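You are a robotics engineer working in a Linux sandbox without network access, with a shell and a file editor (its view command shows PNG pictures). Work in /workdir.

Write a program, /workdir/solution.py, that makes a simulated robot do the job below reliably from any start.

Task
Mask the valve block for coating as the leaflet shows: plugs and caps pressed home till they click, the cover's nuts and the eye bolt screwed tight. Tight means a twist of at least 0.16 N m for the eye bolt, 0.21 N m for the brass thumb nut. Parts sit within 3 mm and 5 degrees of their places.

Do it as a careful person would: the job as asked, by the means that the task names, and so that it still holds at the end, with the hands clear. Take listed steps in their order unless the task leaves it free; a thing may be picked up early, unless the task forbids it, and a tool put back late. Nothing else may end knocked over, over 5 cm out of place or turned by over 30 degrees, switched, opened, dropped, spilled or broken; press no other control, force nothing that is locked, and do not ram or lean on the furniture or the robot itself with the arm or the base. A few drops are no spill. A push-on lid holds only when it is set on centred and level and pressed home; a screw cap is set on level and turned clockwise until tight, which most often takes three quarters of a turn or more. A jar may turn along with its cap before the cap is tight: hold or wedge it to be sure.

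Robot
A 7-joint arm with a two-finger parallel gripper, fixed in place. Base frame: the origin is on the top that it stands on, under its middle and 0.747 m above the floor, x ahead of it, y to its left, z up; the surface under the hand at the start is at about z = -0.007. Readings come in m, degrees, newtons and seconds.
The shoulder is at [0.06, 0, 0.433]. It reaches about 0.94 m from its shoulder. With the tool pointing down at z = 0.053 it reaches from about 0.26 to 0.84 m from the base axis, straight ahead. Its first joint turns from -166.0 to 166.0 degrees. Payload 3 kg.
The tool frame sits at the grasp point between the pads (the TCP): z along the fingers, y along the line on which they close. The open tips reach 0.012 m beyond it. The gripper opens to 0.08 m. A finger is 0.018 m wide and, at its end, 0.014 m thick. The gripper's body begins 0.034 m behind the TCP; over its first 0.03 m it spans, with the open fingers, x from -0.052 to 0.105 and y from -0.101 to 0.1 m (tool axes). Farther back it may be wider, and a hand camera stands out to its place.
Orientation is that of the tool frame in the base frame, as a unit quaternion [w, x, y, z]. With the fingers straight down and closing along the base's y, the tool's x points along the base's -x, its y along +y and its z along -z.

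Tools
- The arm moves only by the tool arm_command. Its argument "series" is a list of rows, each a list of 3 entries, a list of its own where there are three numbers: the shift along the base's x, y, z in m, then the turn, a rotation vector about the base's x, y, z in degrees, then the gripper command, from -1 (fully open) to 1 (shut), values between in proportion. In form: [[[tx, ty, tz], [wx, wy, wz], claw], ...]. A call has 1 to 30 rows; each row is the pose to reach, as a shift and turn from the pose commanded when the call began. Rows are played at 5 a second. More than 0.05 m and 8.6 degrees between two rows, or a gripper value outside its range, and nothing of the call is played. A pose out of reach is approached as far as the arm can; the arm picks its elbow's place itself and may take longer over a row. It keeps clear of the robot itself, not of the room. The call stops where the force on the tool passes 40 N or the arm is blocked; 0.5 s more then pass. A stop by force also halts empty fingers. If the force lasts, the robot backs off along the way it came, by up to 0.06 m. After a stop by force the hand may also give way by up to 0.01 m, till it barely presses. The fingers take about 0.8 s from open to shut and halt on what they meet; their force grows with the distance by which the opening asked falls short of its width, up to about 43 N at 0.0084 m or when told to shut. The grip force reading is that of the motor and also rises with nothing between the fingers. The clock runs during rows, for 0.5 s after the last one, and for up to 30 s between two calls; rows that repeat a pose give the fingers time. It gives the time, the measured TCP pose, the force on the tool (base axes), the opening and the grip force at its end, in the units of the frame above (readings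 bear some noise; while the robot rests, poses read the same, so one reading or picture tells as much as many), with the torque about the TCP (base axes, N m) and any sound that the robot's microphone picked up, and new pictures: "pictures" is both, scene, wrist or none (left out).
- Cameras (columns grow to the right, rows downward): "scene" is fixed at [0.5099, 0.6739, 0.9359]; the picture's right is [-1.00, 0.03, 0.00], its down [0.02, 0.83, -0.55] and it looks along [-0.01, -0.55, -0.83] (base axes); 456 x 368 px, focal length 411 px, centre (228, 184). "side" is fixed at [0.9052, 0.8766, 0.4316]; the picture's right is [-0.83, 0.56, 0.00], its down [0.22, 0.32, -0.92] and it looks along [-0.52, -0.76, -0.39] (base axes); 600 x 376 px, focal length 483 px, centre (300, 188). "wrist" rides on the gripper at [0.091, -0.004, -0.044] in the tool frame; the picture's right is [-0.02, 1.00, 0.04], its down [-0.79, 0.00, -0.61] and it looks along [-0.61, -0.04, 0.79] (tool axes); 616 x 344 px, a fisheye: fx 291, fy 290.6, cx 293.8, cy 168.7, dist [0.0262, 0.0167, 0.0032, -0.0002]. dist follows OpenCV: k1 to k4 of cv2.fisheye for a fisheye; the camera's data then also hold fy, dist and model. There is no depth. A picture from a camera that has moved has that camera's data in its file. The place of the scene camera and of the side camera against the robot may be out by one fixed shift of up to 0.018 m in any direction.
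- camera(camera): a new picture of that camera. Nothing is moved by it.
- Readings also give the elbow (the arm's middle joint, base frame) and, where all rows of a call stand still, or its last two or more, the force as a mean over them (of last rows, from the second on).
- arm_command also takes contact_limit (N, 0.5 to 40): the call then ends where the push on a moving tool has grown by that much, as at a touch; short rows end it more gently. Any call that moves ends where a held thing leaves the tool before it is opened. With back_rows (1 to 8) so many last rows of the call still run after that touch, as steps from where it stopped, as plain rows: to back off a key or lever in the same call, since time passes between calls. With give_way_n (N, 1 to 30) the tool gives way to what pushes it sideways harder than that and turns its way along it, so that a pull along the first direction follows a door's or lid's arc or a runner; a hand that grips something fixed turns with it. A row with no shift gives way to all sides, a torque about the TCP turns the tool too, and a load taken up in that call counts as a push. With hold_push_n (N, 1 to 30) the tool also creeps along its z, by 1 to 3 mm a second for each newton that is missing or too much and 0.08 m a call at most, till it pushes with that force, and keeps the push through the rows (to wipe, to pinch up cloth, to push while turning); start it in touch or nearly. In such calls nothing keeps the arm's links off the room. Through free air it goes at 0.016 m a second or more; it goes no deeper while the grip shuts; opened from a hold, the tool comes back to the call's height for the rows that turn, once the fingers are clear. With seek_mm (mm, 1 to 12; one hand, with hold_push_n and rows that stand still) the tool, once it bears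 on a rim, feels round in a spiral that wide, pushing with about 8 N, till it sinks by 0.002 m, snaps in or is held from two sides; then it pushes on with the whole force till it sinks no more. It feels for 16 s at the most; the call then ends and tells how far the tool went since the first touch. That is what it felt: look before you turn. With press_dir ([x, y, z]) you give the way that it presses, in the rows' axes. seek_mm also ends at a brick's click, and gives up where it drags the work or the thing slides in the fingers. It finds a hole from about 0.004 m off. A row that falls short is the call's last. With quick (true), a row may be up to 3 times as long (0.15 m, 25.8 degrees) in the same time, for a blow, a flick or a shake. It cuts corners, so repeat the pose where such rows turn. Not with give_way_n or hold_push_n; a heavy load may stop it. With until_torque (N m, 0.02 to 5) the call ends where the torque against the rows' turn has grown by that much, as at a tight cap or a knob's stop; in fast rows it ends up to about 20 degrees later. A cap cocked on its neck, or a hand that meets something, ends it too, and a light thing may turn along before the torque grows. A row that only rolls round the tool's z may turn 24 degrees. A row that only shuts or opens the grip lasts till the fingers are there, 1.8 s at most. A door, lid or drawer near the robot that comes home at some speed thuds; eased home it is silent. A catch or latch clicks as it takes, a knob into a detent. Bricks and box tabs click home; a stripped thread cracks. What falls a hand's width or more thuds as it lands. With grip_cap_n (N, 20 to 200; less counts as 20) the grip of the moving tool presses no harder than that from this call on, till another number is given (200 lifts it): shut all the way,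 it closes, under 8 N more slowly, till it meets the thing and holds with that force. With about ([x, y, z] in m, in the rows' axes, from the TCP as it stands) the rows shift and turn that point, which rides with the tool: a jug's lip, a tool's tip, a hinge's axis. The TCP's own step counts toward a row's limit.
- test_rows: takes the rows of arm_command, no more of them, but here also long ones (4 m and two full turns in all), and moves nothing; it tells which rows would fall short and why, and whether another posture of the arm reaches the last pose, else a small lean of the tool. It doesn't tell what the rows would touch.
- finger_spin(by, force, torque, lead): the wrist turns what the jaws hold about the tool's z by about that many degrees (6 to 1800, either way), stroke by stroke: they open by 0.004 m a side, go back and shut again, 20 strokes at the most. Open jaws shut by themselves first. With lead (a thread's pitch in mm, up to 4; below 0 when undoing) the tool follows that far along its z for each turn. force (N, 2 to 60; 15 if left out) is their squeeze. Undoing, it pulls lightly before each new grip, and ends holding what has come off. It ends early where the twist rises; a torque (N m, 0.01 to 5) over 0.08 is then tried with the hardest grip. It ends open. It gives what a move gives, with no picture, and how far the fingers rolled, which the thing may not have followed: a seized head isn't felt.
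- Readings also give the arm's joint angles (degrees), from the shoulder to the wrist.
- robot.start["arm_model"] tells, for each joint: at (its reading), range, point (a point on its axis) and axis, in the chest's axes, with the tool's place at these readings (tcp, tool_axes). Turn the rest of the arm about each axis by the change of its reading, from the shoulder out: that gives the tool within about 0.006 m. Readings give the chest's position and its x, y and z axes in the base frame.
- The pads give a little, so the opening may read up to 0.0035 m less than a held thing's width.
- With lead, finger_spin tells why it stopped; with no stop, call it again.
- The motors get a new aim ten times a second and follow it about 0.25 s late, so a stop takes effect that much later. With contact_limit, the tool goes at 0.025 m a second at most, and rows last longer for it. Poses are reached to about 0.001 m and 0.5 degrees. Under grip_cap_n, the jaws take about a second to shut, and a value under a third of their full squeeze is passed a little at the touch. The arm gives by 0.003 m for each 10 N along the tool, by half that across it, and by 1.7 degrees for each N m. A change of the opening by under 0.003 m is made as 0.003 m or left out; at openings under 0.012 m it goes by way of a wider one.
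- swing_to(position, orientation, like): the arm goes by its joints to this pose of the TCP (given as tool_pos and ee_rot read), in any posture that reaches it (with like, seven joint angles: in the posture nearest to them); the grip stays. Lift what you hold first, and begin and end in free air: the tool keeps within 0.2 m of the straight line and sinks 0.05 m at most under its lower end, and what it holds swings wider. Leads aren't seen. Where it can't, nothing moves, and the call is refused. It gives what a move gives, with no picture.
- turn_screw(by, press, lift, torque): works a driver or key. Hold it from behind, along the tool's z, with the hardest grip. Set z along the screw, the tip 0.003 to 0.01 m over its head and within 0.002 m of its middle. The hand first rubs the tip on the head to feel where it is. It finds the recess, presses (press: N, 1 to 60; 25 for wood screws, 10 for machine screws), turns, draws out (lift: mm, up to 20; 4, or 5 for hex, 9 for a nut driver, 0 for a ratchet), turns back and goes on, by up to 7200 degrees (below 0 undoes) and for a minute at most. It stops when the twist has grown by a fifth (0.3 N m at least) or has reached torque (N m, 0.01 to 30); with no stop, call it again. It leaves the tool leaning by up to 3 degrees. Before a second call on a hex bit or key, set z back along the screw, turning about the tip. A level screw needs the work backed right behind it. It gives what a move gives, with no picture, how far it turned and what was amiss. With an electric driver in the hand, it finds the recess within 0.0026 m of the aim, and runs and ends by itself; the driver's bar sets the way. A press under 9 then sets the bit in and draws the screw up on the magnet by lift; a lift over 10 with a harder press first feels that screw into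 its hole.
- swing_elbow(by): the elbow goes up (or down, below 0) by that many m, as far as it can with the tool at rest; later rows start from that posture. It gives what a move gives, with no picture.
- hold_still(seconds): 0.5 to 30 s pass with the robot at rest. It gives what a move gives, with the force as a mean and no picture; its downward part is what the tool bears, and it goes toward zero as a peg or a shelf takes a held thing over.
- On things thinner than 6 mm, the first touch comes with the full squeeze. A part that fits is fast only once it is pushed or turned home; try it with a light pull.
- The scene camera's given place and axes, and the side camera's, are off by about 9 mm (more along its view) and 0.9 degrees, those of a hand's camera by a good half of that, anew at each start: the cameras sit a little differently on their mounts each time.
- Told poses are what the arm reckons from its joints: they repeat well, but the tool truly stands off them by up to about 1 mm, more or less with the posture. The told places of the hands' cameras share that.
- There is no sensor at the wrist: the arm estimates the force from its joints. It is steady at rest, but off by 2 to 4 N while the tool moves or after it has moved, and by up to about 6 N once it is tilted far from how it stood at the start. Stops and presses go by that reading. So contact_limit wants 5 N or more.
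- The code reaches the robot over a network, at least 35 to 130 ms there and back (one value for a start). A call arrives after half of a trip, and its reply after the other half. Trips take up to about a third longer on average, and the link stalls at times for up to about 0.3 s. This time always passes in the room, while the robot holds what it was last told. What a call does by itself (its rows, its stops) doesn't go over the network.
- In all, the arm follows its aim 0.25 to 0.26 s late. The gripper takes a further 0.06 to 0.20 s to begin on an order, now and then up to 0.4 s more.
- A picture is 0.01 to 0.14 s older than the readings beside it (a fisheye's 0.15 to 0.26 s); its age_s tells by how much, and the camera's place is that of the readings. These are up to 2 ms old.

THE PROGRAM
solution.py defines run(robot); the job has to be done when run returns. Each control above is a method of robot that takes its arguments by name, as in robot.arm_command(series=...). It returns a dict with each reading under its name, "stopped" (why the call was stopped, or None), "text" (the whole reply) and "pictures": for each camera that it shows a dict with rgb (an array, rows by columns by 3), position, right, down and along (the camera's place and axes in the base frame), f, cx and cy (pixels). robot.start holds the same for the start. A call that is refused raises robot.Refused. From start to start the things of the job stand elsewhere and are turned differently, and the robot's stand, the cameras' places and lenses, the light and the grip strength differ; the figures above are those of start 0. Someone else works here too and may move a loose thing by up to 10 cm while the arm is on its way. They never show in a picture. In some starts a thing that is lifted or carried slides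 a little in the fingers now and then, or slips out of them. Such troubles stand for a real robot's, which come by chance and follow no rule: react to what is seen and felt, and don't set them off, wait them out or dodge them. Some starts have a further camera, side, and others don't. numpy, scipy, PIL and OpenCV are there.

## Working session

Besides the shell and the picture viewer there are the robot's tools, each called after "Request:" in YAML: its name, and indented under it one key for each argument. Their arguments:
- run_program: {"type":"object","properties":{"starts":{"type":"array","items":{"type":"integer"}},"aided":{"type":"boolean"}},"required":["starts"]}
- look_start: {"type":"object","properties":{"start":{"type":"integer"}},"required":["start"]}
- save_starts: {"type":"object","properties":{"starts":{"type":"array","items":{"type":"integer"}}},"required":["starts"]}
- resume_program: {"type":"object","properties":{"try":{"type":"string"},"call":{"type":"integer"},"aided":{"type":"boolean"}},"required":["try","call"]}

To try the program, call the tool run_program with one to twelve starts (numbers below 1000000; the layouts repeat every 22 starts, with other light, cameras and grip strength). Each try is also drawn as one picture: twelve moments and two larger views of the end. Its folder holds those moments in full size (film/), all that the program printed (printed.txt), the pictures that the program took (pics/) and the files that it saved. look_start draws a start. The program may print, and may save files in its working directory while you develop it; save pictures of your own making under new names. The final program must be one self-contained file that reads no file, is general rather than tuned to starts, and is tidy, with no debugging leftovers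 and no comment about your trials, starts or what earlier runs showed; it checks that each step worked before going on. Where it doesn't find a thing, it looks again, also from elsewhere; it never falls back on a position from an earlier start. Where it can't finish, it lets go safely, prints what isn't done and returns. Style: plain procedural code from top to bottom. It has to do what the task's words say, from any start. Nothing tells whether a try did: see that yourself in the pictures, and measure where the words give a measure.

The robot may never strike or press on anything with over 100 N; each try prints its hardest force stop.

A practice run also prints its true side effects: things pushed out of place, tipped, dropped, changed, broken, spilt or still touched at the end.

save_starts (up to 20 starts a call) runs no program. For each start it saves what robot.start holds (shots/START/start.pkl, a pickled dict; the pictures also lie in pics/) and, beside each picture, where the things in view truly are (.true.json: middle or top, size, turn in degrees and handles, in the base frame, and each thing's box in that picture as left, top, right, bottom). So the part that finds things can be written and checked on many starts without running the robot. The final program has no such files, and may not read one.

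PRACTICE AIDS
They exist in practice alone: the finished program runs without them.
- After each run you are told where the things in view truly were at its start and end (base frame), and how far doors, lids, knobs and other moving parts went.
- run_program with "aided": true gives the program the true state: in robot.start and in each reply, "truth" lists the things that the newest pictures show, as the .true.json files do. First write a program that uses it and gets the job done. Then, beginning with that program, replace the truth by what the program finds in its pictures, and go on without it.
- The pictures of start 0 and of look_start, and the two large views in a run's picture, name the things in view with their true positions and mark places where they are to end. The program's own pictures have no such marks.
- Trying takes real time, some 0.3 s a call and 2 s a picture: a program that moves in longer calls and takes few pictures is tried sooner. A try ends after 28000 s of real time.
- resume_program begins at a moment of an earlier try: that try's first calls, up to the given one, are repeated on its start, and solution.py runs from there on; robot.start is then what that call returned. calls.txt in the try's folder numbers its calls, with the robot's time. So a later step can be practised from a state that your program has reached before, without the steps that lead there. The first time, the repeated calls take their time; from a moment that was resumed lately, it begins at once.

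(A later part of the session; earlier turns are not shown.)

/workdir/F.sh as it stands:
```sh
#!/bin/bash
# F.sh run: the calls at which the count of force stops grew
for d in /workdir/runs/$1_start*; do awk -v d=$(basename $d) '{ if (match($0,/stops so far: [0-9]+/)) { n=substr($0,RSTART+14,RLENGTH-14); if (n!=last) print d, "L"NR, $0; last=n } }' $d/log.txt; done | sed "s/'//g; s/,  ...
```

Request:
run_program:
  starts: [224,214]
  aided: true

```text
start 224: the program ran to its end; ended at 1960 s after 1147 calls; force stops 5, the hardest at 46 N; side effects: none; picture: runs/060_start224/film.png
truly, at the start (base frame, m): flange cover middle [0.151, 0.466, 0.002], turned -60.0 degrees; red masking plug middle [0.652, -0.117, 0.008], turned -24.0 degrees; red masking plug middle [0.494, -0.146, 0.008], turned 116.0 degrees; blue masking plug middle [0.36, -0.079, 0.005], turned -43.0 degrees; blue masking plug middle [0.703, 0.034, 0.005], turned 93.0 degrees; blue masking plug middle [0.578, -0.072, 0.005], turned -93.0 degrees; green masking plug middle [0.596, 0.122, 0.003], turned 16.0 degrees; green masking plug middle [0.23, 0.144, 0.003], turned -128.0 degrees; yellow stud cap middle [0.232, 0.068, 0.003], turned 152.0 degrees; yellow stud cap middle [0.715, -0.127, 0.003], turned 2.0 degrees; yellow stud cap middle [0.291, 0.051, 0.003], turned -61.0 degrees; yellow stud cap middle [0.155, 0.222, 0.003], turned 37.0 degrees; brass thumb nut middle [0.071, 0.325, 0.004], turned 79.0 degrees; brass thumb nut middle [0.594, -0.13, 0.004], turned -92.0 degrees; eye bolt middle [0.385, -0.003, 0.003], turned -163.0 degrees; valve block middle [0.315, 0.221, 0.029], turned -44.0 degrees
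truly, at the end (base frame, m): flange cover middle [0.267, 0.303, 0.045], turned -51.0 degrees; red masking plug middle [0.395, 0.143, 0.039], turned 45.0 degrees; red masking plug middle [0.354, 0.194, 0.039], turned -25.0 degrees; blue masking plug middle [0.345, 0.145, 0.039], turned 28.0 degrees; blue masking plug middle [0.384, 0.217, 0.039], turned -2.0 degrees; blue masking plug middle [0.334, 0.219, 0.039], turned 59.0 degrees; green masking plug middle [0.374, 0.168, 0.039], turned 44.0 degrees; green masking plug middle [0.325, 0.17, 0.039], turned -67.0 degrees; yellow stud cap middle [0.365, 0.244, 0.046], turned -171.0 degrees; yellow stud cap middle [0.426, 0.168, 0.048], turned -124.0 degrees; yellow stud cap middle [0.303, 0.194, 0.046], turned -39.0 degrees; yellow stud cap middle [0.364, 0.118, 0.046], turned 9.0 degrees; brass thumb nut middle [0.239, 0.281, 0.059], turned 56.0 degrees; brass thumb nut middle [0.293, 0.324, 0.059], turned 2.0 degrees; eye bolt middle [0.311, 0.253, 0.047], turned -167.0 degrees; valve block middle [0.326, 0.229, 0.029], turned -51.0 degrees
Trying again, since a move ended short: stopped in row 11: the force on the tool changed by as much as was asked; the commanded pose now lies on the row's line, as far along as the tool got.

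start 214: the program ran to its end; ended at 1937 s after 1170 calls; force stops 0; side effects: none; picture: runs/060_start214/film.png
truly, at the start (base frame, m): flange cover middle [0.465, 0.032, 0.004], turned 141.0 degrees; red masking plug middle [0.359, 0.184, 0.01], turned -84.0 degrees; red masking plug middle [0.455, 0.588, 0.01], turned 7.0 degrees; blue masking plug middle [0.557, 0.561, 0.006], turned -125.0 degrees; blue masking plug middle [0.397, 0.206, 0.006], turned -8.0 degrees; blue masking plug middle [0.337, 0.244, 0.006], turned 80.0 degrees; green masking plug middle [0.221, 0.423, 0.005], turned -143.0 degrees; green masking plug middle [0.378, 0.543, 0.005], turned 150.0 degrees; yellow stud cap middle [0.226, 0.049, 0.005], turned -90.0 degrees; yellow stud cap middle [0.576, 0.248, 0.005], turned 15.0 degrees; yellow stud cap middle [0.447, 0.237, 0.005], turned -162.0 degrees; yellow stud cap middle [0.568, 0.357, 0.005], turned 165.0 degrees; brass thumb nut middle [0.333, 0.007, 0.006], turned -94.0 degrees; brass thumb nut middle [0.519, 0.185, 0.006], turned 111.0 degrees; eye bolt middle [0.469, 0.339, 0.005], turned 12.0 degrees; plug holder middle [0.458, 0.452, 0.044], turned 16.0 degrees
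truly, at the end (base frame, m): flange cover middle [0.201, 0.19, 0.048], turned 48.0 degrees; red masking plug middle [0.344, 0.349, 0.042], turned -76.0 degrees; red masking plug middle [0.299, 0.299, 0.042], turned -29.0 degrees; blue masking plug middle [0.351, 0.297, 0.042], turned -68.0 degrees; blue masking plug middle [0.276, 0.274, 0.042], turned -50.0 degrees; blue masking plug middle [0.27, 0.325, 0.042], turned -129.0 degrees; green masking plug middle [0.322, 0.324, 0.042], turned 165.0 degrees; green masking plug middle [0.328, 0.272, 0.042], turned -76.0 degrees; yellow stud cap middle [0.307, 0.246, 0.05], turned -53.0 degrees; yellow stud cap middle [0.313, 0.377, 0.05], turned -143.0 degrees; yellow stud cap middle [0.245, 0.302, 0.05], turned -57.0 degrees; yellow stud cap middle [0.375, 0.321, 0.05], turned -45.0 degrees; brass thumb nut middle [0.174, 0.214, 0.064], turned 161.0 degrees; brass thumb nut middle [0.227, 0.166, 0.064], turned 95.0 degrees; eye bolt middle [0.244, 0.244, 0.051], turned -156.0 degrees; valve block middle [0.267, 0.263, 0.032], turned 48.0 degrees
Stopped, since the block cannot be slid to a better place. Not fitted: nothing.
```

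```bash
cd /workdir && cp good/final_c.py solution.py; ./F.sh 060; tail -40 runs/060_start214/log.txt | sed "s/'//g; s/, / /g" | cut -c1-200; tail -22 dev_tail.py | cut -c1-250
```

```text
060_start224 L59 91 136.8 arm_c {contact_limit: 20 rows: (16 [0.0 0.0 -15.0] 0.0 1.0)} [0.3469 0.1893 0.0673] F [0.0 0.1 1.2] M -0.06 o 0.0 0.0 heard: snap (the readings are from after the s
060_start224 L295 315 521.8 arm_c {contact_limit: 20 rows: (16 [0.0 0.0 -15.0] 0.0 1.0)} [0.3731 0.2159 0.067] F [0.3 1.4 0.9] M -0.01 o 0.0 0.0 heard: snap (the readings are from after the 
060_start224 L355 372 618.8 arm_c {contact_limit: 20 rows: (16 [0.0 0.0 -15.0] 0.0 1.0)} [0.3208 0.1612 0.067] F [-0.4 1.0 0.6] M 0.01 o 0.0007 0.1 heard: snap (the readings are from after t
060_start224 L414 428 717.9 arm_c {contact_limit: 20 rows: (16 [0.0 0.0 -15.0] 0.0 1.0)} [0.37 0.1664 0.0673] F [-0.4 0.6 1.1] M -0.04 o 0.0 0.0 heard: snap (the readings are from after the 
060_start224 L752 733 1207.3 arm_c {rows: (10 [34.2 20.7 0.0] 0.0 1.0)} [0.2975 0.3267 0.0505] F [0.2 1.9 -0.4] M -0.08 o 0.0071 42.3 (the readings are from after the stop); the commanded po
1130 1875.3 arm_c {until_torque: 0.32 rows: (8 [0.0 0.0 -0.6] 161.2 1.0)} [0.2743 0.2775 0.0738] F [-0.4 1.0 1.6] M 0.01 o 0.0074 20.4
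1131 1876.7 arm_c {grip_cap_n: 200 rows: (2 [0 0 0] 0.0 -0.09)} [0.2743 0.2774 0.0738] F [-0.5 0.2 0.6] M 0.02 o 0.0435 0.0
1132 1877.5 arm_c {rows: (1 [0.0 0.0 0.6] 0.1 -0.09)} [0.2742 0.2776 0.0748] F [-0.6 -0.7 -0.1] M -0.02 o 0.0435 0.0
1133 1879.7 arm_c {rows: (8 [0.0 0.0 -0.0] 180.0 -0.09)} [0.275 0.2771 0.0742] F [0.0 -0.3 -0.1] M 0.0 o 0.0435 0.1
1134 1882.1 arm_c {grip_cap_n: 20 rows: (2 [0 0 0] 0.0 1.0)} [0.2748 0.277 0.0742] F [-0.8 0.2 0.1] M -0.01 o 0.0074 24.6
1135 1884.3 arm_c {until_torque: 0.32 rows: (8 [0.0 0.0 -0.6] 172.8 1.0)} [0.2742 0.2776 0.0734] F [0.1 0.3 -0.4] M -0.09 o 0.0074 24.1
1136 1885.7 arm_c {grip_cap_n: 200 rows: (2 [0 0 0] 0.0 -0.09)} [0.2742 0.2776 0.0733] F [0.1 -0.2 -0.4] M -0.04 o 0.0432 0.0
1137 1886.5 arm_c {rows: (1 [0.0 0.0 0.6] 0.0 -0.09)} [0.2742 0.2775 0.0744] F [0.1 -0.6 -0.6] M -0.15 o 0.0432 0.1
1138 1888.9 arm_c {grip_cap_n: 20 rows: (2 [0 0 0] 0.0 1.0)} [0.2743 0.2775 0.0742] F [0.2 -0.3 -0.7] M -0.12 o 0.0074 25.0
1139 1890.5 arm_c {until_torque: 0.32 rows: (3 [0.0 0.0 -0.2] 66.1 1.0)} [0.2745 0.2776 0.074] F [0.3 1.8 -0.7] M -0.11 o 0.0074 24.7
1140 1891.9 arm_c {grip_cap_n: 200 rows: (2 [0 0 0] 0.0 -0.09)} [0.2746 0.2776 0.0739] F [-0.9 1.0 -1.3] M -0.09 o 0.0435 0.1
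1141 1892.7 arm_c {rows: (1 [0.0 0.0 0.2] 0.2 -0.09)} [0.2745 0.2776 0.0739] F [-0.9 0.9 -1.3] M -0.08 o 0.0435 0.1
1142 1895.0 arm_c {rows: (8 [0.0 0.0 -0.0] 180.0 -0.09)} [0.2743 0.2774 0.0749] F [-1.2 -0.3 -0.1] M -0.13 o 0.0435 0.1
1143 1897.4 arm_c {grip_cap_n: 20 rows: (2 [0 0 0] 0.0 1.0)} [0.2746 0.2773 0.0746] F [-0.9 -0.4 -0.1] M -0.12 o 0.0074 24.4
1144 1898.8 arm_c {until_torque: 0.32 rows: (7 [0.0 0.0 -0.5] 138.8 1.0)} [0.2749 0.2776 0.0745] F [-0.7 -0.5 0.2] M -0.05 o 0.0076 12.1 stopped in row 4: the torque grew by the amount asked; the comm
1145 1900.2 arm_c {grip_cap_n: 200 rows: (2 [0 0 0] 0.0 -0.09)} [0.2741 0.2776 0.0746] F [-0.9 -0.3 -0.1] M 0.02 o 0.0435 0.1
   # stroke 1851 sweep 298 stop (0.0074 0.0076)
1146 1901.0 arm_c {rows: (1 [-0.2 -0.3 -0.2] 0.3 -0.09)} [0.2741 0.2776 0.0746] F [-1.0 -0.3 -0.1] M 0.01 o 0.0435 0.0
1147 1903.3 arm_c {grip_cap_n: 20 rows: (2 [0 0 0] 0.0 1.0)} [0.2743 0.2772 0.0744] F [-1.0 0.1 0.1] M -0.16 o 0.0076 23.4
1148 1904.3 arm_c {until_torque: 0.32 rows: (5 [0.0 0.0 -0.4] 109.6 1.0)} [0.2729 0.2764 0.0743] F [-5.0 -1.8 0.7] M 0.24 o 0.0083 16.5 stopped in row 2: the torque grew by the amount asked; the comma
1149 1906.1 arm_c {grip_cap_n: 200 rows: (2 [0 0 0] 0.0 -0.09)} [0.2728 0.2765 0.0742] F [-0.7 -0.4 0.8] M 0.03 o 0.0439 0.1
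   # stroke 1858 sweep 298 stop (0.0076 0.0083)
1150 1907.5 arm_c {rows: (4 [0.0 0.0 40.0] 0.0 -0.09)} [0.2743 0.277 0.1147] F [-0.1 0.4 -2.0] M -0.15 o 0.0439 0.1
1151 1908.9 arm_c {grip_cap_n: 200 rows: (2 [0 0 0] 0.0 0.3)} [0.2744 0.2771 0.1146] F [-0.2 0.3 -1.9] M -0.16 o 0.0278 0.2
1152 1911.9 swing {q: [58 19 -3 159 12 0 -81] dq: 1 err: 0.5} [0.2923 0.2864 0.121] F [-0.3 -0.1 -1.0] M -0.14 o 0.0278 0.0
1153 1914.6 swing {q: [52 18 -4 159 -18 -2 -162] dq: 7 err: 0.6} [0.2974 0.2913 0.126] F [-0.5 -0.4 -0.7] M -0.21 o 0.0278 0.0
1154 1915.5 swing {q: [54 22 -7 165 -19 -8 -161] dq: 8 err: 0.9} [0.2543 0.2489 0.0962] F [-0.6 0.6 -0.2] M -0.02 o 0.0278 0.1
1155 1917.8 arm_c {contact_limit: 10 rows: (8 [0.0 0.0 -40.0] 0.0 0.3)} [0.2547 0.249 0.0567] F [-1.0 0.4 -0.3] M 0.05 o 0.0278 0.1
1156 1918.8 arm_c {grip_cap_n: 200 rows: (2 [0 0 0] 0.0 0.3)} [0.2547 0.249 0.0566] F [-1.0 0.5 -0.3] M 0.05 o 0.0278 0.1
1157 1922.2 arm_c {rows: (14 [-36.1 -40.1 0.0] 0.0 0.3)} [0.2221 0.2139 0.0583] F [8.4 10.2 1.7] M 0.05 o 0.0278 0.2
1158 1923.2 arm_c {grip_cap_n: 200 rows: (2 [0 0 0] 0.0 0.3)} [0.2221 0.2139 0.0583] F [8.1 9.7 2.3] M 0.03 o 0.0278 0.4
1159 1923.9 arm_c {rows: (1 [5.3 6.8 1.9] 0.7 0.3)} [0.2242 0.2158 0.0583] F [-0.7 -0.6 0.6] M 0.02 o 0.0278 0.0
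1160 1925.3 arm_c {rows: (4 [0.0 0.0 40.0] 0.0 0.3)} [0.2237 0.2157 0.0976] F [-1.2 0.6 -0.2] M -0.14 o 0.0278 0.0
1161 1928.6 swing {q: [49 18 -4 159 18 7 -64] dq: 3 err: 0.5} [0.3197 0.2308 0.114] F [0.2 -0.1 -0.4] M -0.06 o 0.0278 0.1
1162 1931.9 swing {q: [37 15 3 146 41 30 42] dq: 0 err: 0.6} [0.3706 0.2841 0.1658] F [0.3 -0.4 0.4] M -0.21 o 0.0278 0.0
   # block_by_holes 2 [ 5.4  -0.18] -0.08
1165 1934.3 swing {q: [40 10 -1 154 46 28 36] dq: 1 err: 0.5} [0.3396 0.2492 0.1658] F [0.0 -0.2 0.0] M -0.24 o 0.0278 0.0
   # draw_block [0.268 0.264 0.036] 47.9 0.94
   # TROUBLE in draw_block the block cannot be slid to a better place
1168 1936.9 arm_c {rows: (4 [0.0 0.0 40.0] 0.0 0.3)} [0.3394 0.2492 0.2053] F [-0.7 -0.5 -1.3] M -0.33 o 0.0278 0.1
    e=middle_of(job,job.held.kind,job.tool@job.in_hand); t=truth_of(job,e)
    return ('err',((t['centre']-e)@turn('z',bearing(job.tool[:,0]))*1000).round(1),t['tilt']) if t else ()
spy('cap_slide',lambda j,r:(round(r*1000,1),*load_err(j),j.opening,j.squeeze,'call',j.robot.n))
_fn=fit_next
def fit_next(job):
    checkpoint(job); say(job,'=====',job.seats[0].kind,job.robot.n,job.robot.t,time.strftime('%H:%M'))
    _fn(job)
_nj=new_job
def new_job(robot): return _nj(Logged(robot))
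def blk_d(j,r):
    if r is None: return (None,)
    D=inverse(j.block)@r; return ((D[:2,3]*1000).round(2),round(bearing(D[:,0]),2))

spy('block_by_holes',lambda j,r,v,g,s:(len(sight_holes(j,v,s,g)[0]),*blk_d(j,r)))
for n in ('inspect','pick','lay_down'): spy(n,lambda j,r,*a:None)
spy('stroke',lambda j,r,p,w,a:(round(p.turned),'sweep',round(w.sweep),'stop',r[1:]) if r[0] else None)
spy('make_room',lambda j,r,*a:())
spy('draw_block',lambda j,r,*a:(R3(j.block[:3,3]),round(bearing(j.block[:,0]),1),round(displacement(j,j.block),2)))
spy('bears_twist',lambda j,r,p,w:(round(p.turned),r))
spy('way_to_shift',lambda j,r,*a:())
spy('righted',lambda j,r:(round(angle_between(r@j.in_hand[:3,2],UP)),round(np.degrees(np.arcsin(-r[2,0])))))
spy('nudge_holder',lambda j,r,*a:(r,))
```

```bash
cd /workdir && sed -n 740,785p runs/060_start224/log.txt | sed "s/'//g; s/, / /g" | cut -c1-330; grep -n "TROUBLE" -B4 runs/060_start224/log.txt | sed "s/'//g; s/, / /g" | cut -c1-220; grep -n "draw_block" runs/060_start2*/log.txt
```

```text
724 1177.5 swing {q: [71 26 -3 144 -1 42 -70] dq: 1 err: 0.3} [0.1936 0.2988 0.0942] F [1.5 2.6 1.0] M 0.07 o 0.0 32.2 stops so far: 4 the hardest at 46 N
725 1179.8 swing {q: [63 23 0 151 0 34 -133] dq: 3 err: 0.3} [0.1943 0.2696 0.0932] F [0.8 2.8 0.5] M -0.01 o 0.0 32.1 stops so far: 4 the hardest at 46 N
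726 1181.0 hold_ {seconds: 0.5} [0.1942 0.2696 0.0932] F [0.8 2.8 0.5] M -0.01 o 0.0 32.5 stops so far: 4 the hardest at 46 N
   # likeliest 2 cap 0.59 tilt 90 [0.155 0.222 0.002]
   # mouth_darkness -0.01 angle 143 call 727
   # way_to_shift
   # nudge_holder False
728 1197.0 arm_c {grip_cap_n: 200 rows: (2 [0 0 0] 0.0 0.3)} [0.1942 0.2696 0.0932] F [0.8 2.7 0.5] M 0.0 o 0.0281 0.1 stops so far: 4 the hardest at 46 N
729 1199.9 swing {q: [55 22 0 149 0 4 -51] dq: 1 err: 0.6} [0.3092 0.3554 0.1242] F [-1.1 2.0 -0.2] M 0.01 o 0.0281 0.0 stops so far: 4 the hardest at 46 N
730 1200.9 swing {q: [56 25 0 156 -1 -1 -50] dq: 1 err: 1.0} [0.2685 0.3098 0.0943] F [0.2 1.3 2.4] M 0.05 o 0.0281 0.0 stops so far: 4 the hardest at 46 N
731 1203.3 arm_c {contact_limit: 10 rows: (9 [0.0 0.0 -40.0] 0.0 0.3)} [0.2692 0.3104 0.0547] F [-1.2 0.3 2.5] M 0.11 o 0.0281 0.1 stops so far: 4 the hardest at 46 N
732 1204.7 arm_c {grip_cap_n: 200 rows: (2 [0 0 0] 0.0 1.0)} [0.2696 0.3106 0.0547] F [0.8 2.1 2.2] M 0.05 o 0.0071 41.9 stops so far: 4 the hardest at 46 N
733 1207.3 arm_c {rows: (10 [34.2 20.7 0.0] 0.0 1.0)} [0.2975 0.3267 0.0505] F [0.2 1.9 -0.4] M -0.08 o 0.0071 42.3 stops so far: 5 the hardest at 46 N stopped in row 10: the force on the tool passed its limit at 41 N (the readings are from after the stop); the commanded pose is now the measured one
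734 1208.7 arm_c {grip_cap_n: 200 rows: (2 [0 0 0] 0.0 0.3)} [0.2968 0.3259 0.0505] F [-0.5 1.7 0.1] M 0.04 o 0.0281 0.0 stops so far: 5 the hardest at 46 N
735 1209.5 arm_c {rows: (1 [-3.3 -2.4 0.0] 0.0 0.3)} [0.2939 0.3237 0.0506] F [0.2 2.0 0.1] M -0.02 o 0.0281 0.1 stops so far: 5 the hardest at 46 N
736 1211.0 arm_c {rows: (4 [0.0 0.0 40.0] 0.0 0.3)} [0.2935 0.3239 0.091] F [0.3 1.6 -0.3] M -0.12 o 0.0281 0.0 stops so far: 5 the hardest at 46 N
737 1213.0 swing {q: [33 15 5 141 -3 44 1] dq: 0 err: 0.3} [0.3788 0.2506 0.1741] F [-1.5 1.7 0.1] M -0.01 o 0.0281 0.1 stops so far: 5 the hardest at 46 N
738 1214.2 hold_ {seconds: 0.5} [0.3787 0.2508 0.1741] F [-1.5 1.9 0.2] M -0.05 o 0.0281 0.1 stops so far: 5 the hardest at 46 N
   # block_by_holes 3 [ 2.03 -5.83] 1.42
   # draw_block [0.331 0.23 0.033] -50.9 0.39
   # make_room
740 1216.2 swing {q: [53 23 5 158 34 18 4] dq: 1 err: 0.5} [0.2152 0.2468 0.0835] F [0.0 0.5 0.6] M 0.02 o 0.0281 0.1 stops so far: 5 the hardest at 46 N
741 1217.3 hold_ {seconds: 0.5} [0.2156 0.2471 0.0837] F [0.0 0.6 0.5] M 0.0 o 0.0281 0.0 stops so far: 5 the hardest at 46 N
   # likeliest 1 cap 0.99 tilt 90 [0.155 0.221 0.002]
743 1220.7 swing {q: [53 21 6 158 23 20 -84] dq: 1 err: 0.9} [0.2065 0.2525 0.0914] F [0.1 -0.4 0.5] M -0.08 o 0.0281 0.1 stops so far: 5 the hardest at 46 N
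744 1223.6 swing {q: [52 19 8 159 11 21 -171] dq: 3 err: 0.5} [0.1972 0.255 0.0986] F [-0.6 0.6 0.9] M 0.03 o 0.0281 0.1 stops so far: 5 the hardest at 46 N
745 1224.7 hold_ {seconds: 0.5} [0.1972 0.2549 0.0985] F [-0.7 0.6 0.9] M 0.02 o 0.0281 0.0 stops so far: 5 the hardest at 46 N
   # likeliest 2 cap 0.97 tilt 90 [0.155 0.221 0.002]
   # mouth_darkness -0.02 angle 34 call 746
   # way_to_shift
747 1232.2 arm_c {grip_cap_n: 200 rows: (2 [0 0 0] 0.0 0.38)} [0.1972 0.2549 0.0985] F [-0.7 0.6 0.9] M 0.02 o 0.0251 0.0 stops so far: 5 the hardest at 46 N
748 1235.2 swing {q: [49 19 0 155 18 41 -92] dq: 2 err: 0.6} [0.2145 0.2127 0.1128] F [-0.3 -0.2 1.0] M 0.0 o 0.0251 0.0 stops so far: 5 the hardest at 46 N
749 1237.9 swing {q: [42 18 -3 151 23 61 -12] dq: 0 err: 0.4} [0.2184 0.1882 0.1466] F [-1.3 0.6 0.6] M 0.16 o 0.0251 0.0 stops so far: 5 the hardest at 46 N
750 1239.2 swing {q: [44 37 4 144 29 50 -12] dq: 1 err: 0.5} [0.182 0.2248 0.0552] F [-0.7 -0.4 1.8] M 0.04 o 0.0251 0.0 stops so far: 5 the hardest at 46 N
751 1240.3 hold_ {seconds: 0.5} [0.1819 0.2245 0.0552] F [-0.9 -0.4 1.9] M 0.07 o 0.0251 0.0 stops so far: 5 the hardest at 46 N
   # refit 0.99 [-0.   0.3 -0.1]
753 1243.4 arm_c {contact_limit: 10 rows: (12 [-38.4 -11.0 -40.0] 0.1 0.38)} [0.152 0.2156 0.0238] F [-1.4 -0.7 1.5] M 0.25 o 0.0251 0.0 stops so far: 5 the hardest at 46 N stopped in row 11: the force on the tool changed by as much as was asked; the commanded pose now lies on the rows line as far along as the tool got
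   # TROUBLE in pick a move ended short: stopped in row 11: the force on the tool changed by as much as was asked; the commanded pose now lies on the rows line as far along as the tool got
754 1246.0 arm_c {rows: (10 [75.8 22.0 78.9] 0.0 0.38)} [0.2277 0.2379 0.103] F [-2.3 0.1 0.2] M 0.02 o 0.0251 0.1 stops so far: 5 the hardest at 46 N
755 1247.5 swing {q: [33 15 5 141 -3 44 1] dq: 0 err: 0.9} [0.3792 0.2509 0.1745] F [-0.8 0.4 -0.2] M 0.05 o 0.0251 0.0 stops so far: 5 the hardest at 46 N
756 1248.6 hold_ {seconds: 0.5} [0.3787 0.2509 0.1741] F [-0.7 0.5 -0.1] M 0.05 o 0.0251 0.1 stops so far: 5 the hardest at 46 N
   # block_by_holes 3 [-0.25 -0.03] -0.07
758 1250.7 swing {q: [53 23 5 158 34 18 4] dq: 1 err: 0.4} [0.2158 0.2466 0.0838] F [0.1 2.8 1.3] M 0.06 o 0.0251 0.1 stops so far: 5 the hardest at 46 N
759 1251.8 hold_ {seconds: 0.5} [0.2159 0.2465 0.0839] F [-0.3 2.7 0.9] M 0.08 o 0.0251 0.0 stops so far: 5 the hardest at 46 N
   # likeliest 1 cap 0.99 tilt 90 [0.155 0.222 0.002]
761 1255.2 swing {q: [53 21 6 158 23 20 -84] dq: 1 err: 0.4} [0.2062 0.2521 0.0916] F [-0.1 0.2 1.0] M 0.05 o 0.0251 0.0 stops so far: 5 the hardest at 46 N
594-592 973.9 swing {q: [61 26 5 143 -8 43 -65] dq: 2 err: 0.4} [0.1948 0.2987 0.0942] F [1.8 1.7 0.7] M 0.12 o 0.0 33.2 stops so far: 4 the hardest at 46 N
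595-593 976.3 swing {q: [58 23 4 151 -4 34 -130] dq: 3 err: 0.3} [0.1942 0.2697 0.0935] F [1.4 2.3 0.5] M -0.14 o 0.0 32.7 stops so far: 4 the hardest at 46 N
596-594 977.4 hold_ {seconds: 0.5} [0.1941 0.2697 0.0934] F [1.4 2.4 0.4] M -0.13 o 0.0 32.4 stops so far: 4 the hardest at 46 N
597-   # likeliest 2 cap 0.58 tilt 90 [0.155 0.221 0.002]
598:   # TROUBLE in inspect no cap is to be made out where one was seen
--
704-692 1126.7 swing {q: [61 26 4 144 -8 43 -65] dq: 2 err: 1.1} [0.1945 0.2973 0.0947] F [0.3 2.3 0.9] M 0.17 o 0.0 32.4 stops so far: 4 the hardest at 46 N
705-693 1129.0 swing {q: [58 23 4 151 -4 34 -130] dq: 3 err: 0.5} [0.1946 0.2696 0.0935] F [0.0 2.4 1.1] M 0.13 o 0.0 32.3 stops so far: 4 the hardest at 46 N
706-694 1130.1 hold_ {seconds: 0.5} [0.1946 0.2694 0.0934] F [0.0 2.4 1.1] M 0.13 o 0.0 32.7 stops so far: 4 the hardest at 46 N
707-   # likeliest 2 cap 0.58 tilt 90 [0.155 0.221 0.002]
708:   # TROUBLE in inspect no cap is to be made out where one was seen
--
729-716 1161.5 swing {q: [-7 47 -7 104 10 50 -181] dq: 3 err: 0.5} [0.6042 -0.133 0.0694] F [-1.2 1.3 0.4] M -0.02 o 0.0 32.8 stops so far: 4 the hardest at 46 N
730-717 1162.6 hold_ {seconds: 0.5} [0.6042 -0.1329 0.0693] F [-1.1 1.4 0.4] M -0.01 o 0.0 32.3 stops so far: 4 the hardest at 46 N
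731-   # likeliest 2 nut 0.89 tilt 0 [0.593 -0.13 0.003]
732-   # by_its_holes [ 0.3 -0.2]
733:   # TROUBLE in inspect there is no place to look from
734:   # TROUBLE in inspect there is no place to look from
--
773-750 1239.2 swing {q: [44 37 4 144 29 50 -12] dq: 1 err: 0.5} [0.182 0.2248 0.0552] F [-0.7 -0.4 1.8] M 0.04 o 0.0251 0.0 stops so far: 5 the hardest at 46 N
774-751 1240.3 hold_ {seconds: 0.5} [0.1819 0.2245 0.0552] F [-0.9 -0.4 1.9] M 0.07 o 0.0251 0.0 stops so far: 5 the hardest at 46 N
775-   # refit 0.99 [-0.   0.3 -0.1]
776-753 1243.4 arm_c {contact_limit: 10 rows: (12 [-38.4 -11.0 -40.0] 0.1 0.38)} [0.152 0.2156 0.0238] F [-1.4 -0.7 1.5] M 0.25 o 0.0251 0.0 stops so far: 5 the hardest at 46 N stopped in row 11: the force on the tool ch
777:   # TROUBLE in pick a move ended short: stopped in row 11: the force on the tool changed by as much as was asked; the commanded pose now lies on the rows line as far along as the tool got
runs/060_start214/log.txt:29:   # draw_block [0.298, 0.298, 0.036] 48.3 1.47
runs/060_start214/log.txt:1080:   # draw_block [0.268, 0.264, 0.036] 47.9 0.94
runs/060_start214/log.txt:1081:   # TROUBLE in draw_block the block cannot be slid to a better place
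runs/060_start224/log.txt:759:   # draw_block [0.331, 0.23, 0.033] -50.9 0.39
```

```bash
cd /workdir && cmp solution.py good/final_c.py && echo same
```

```text
same
```

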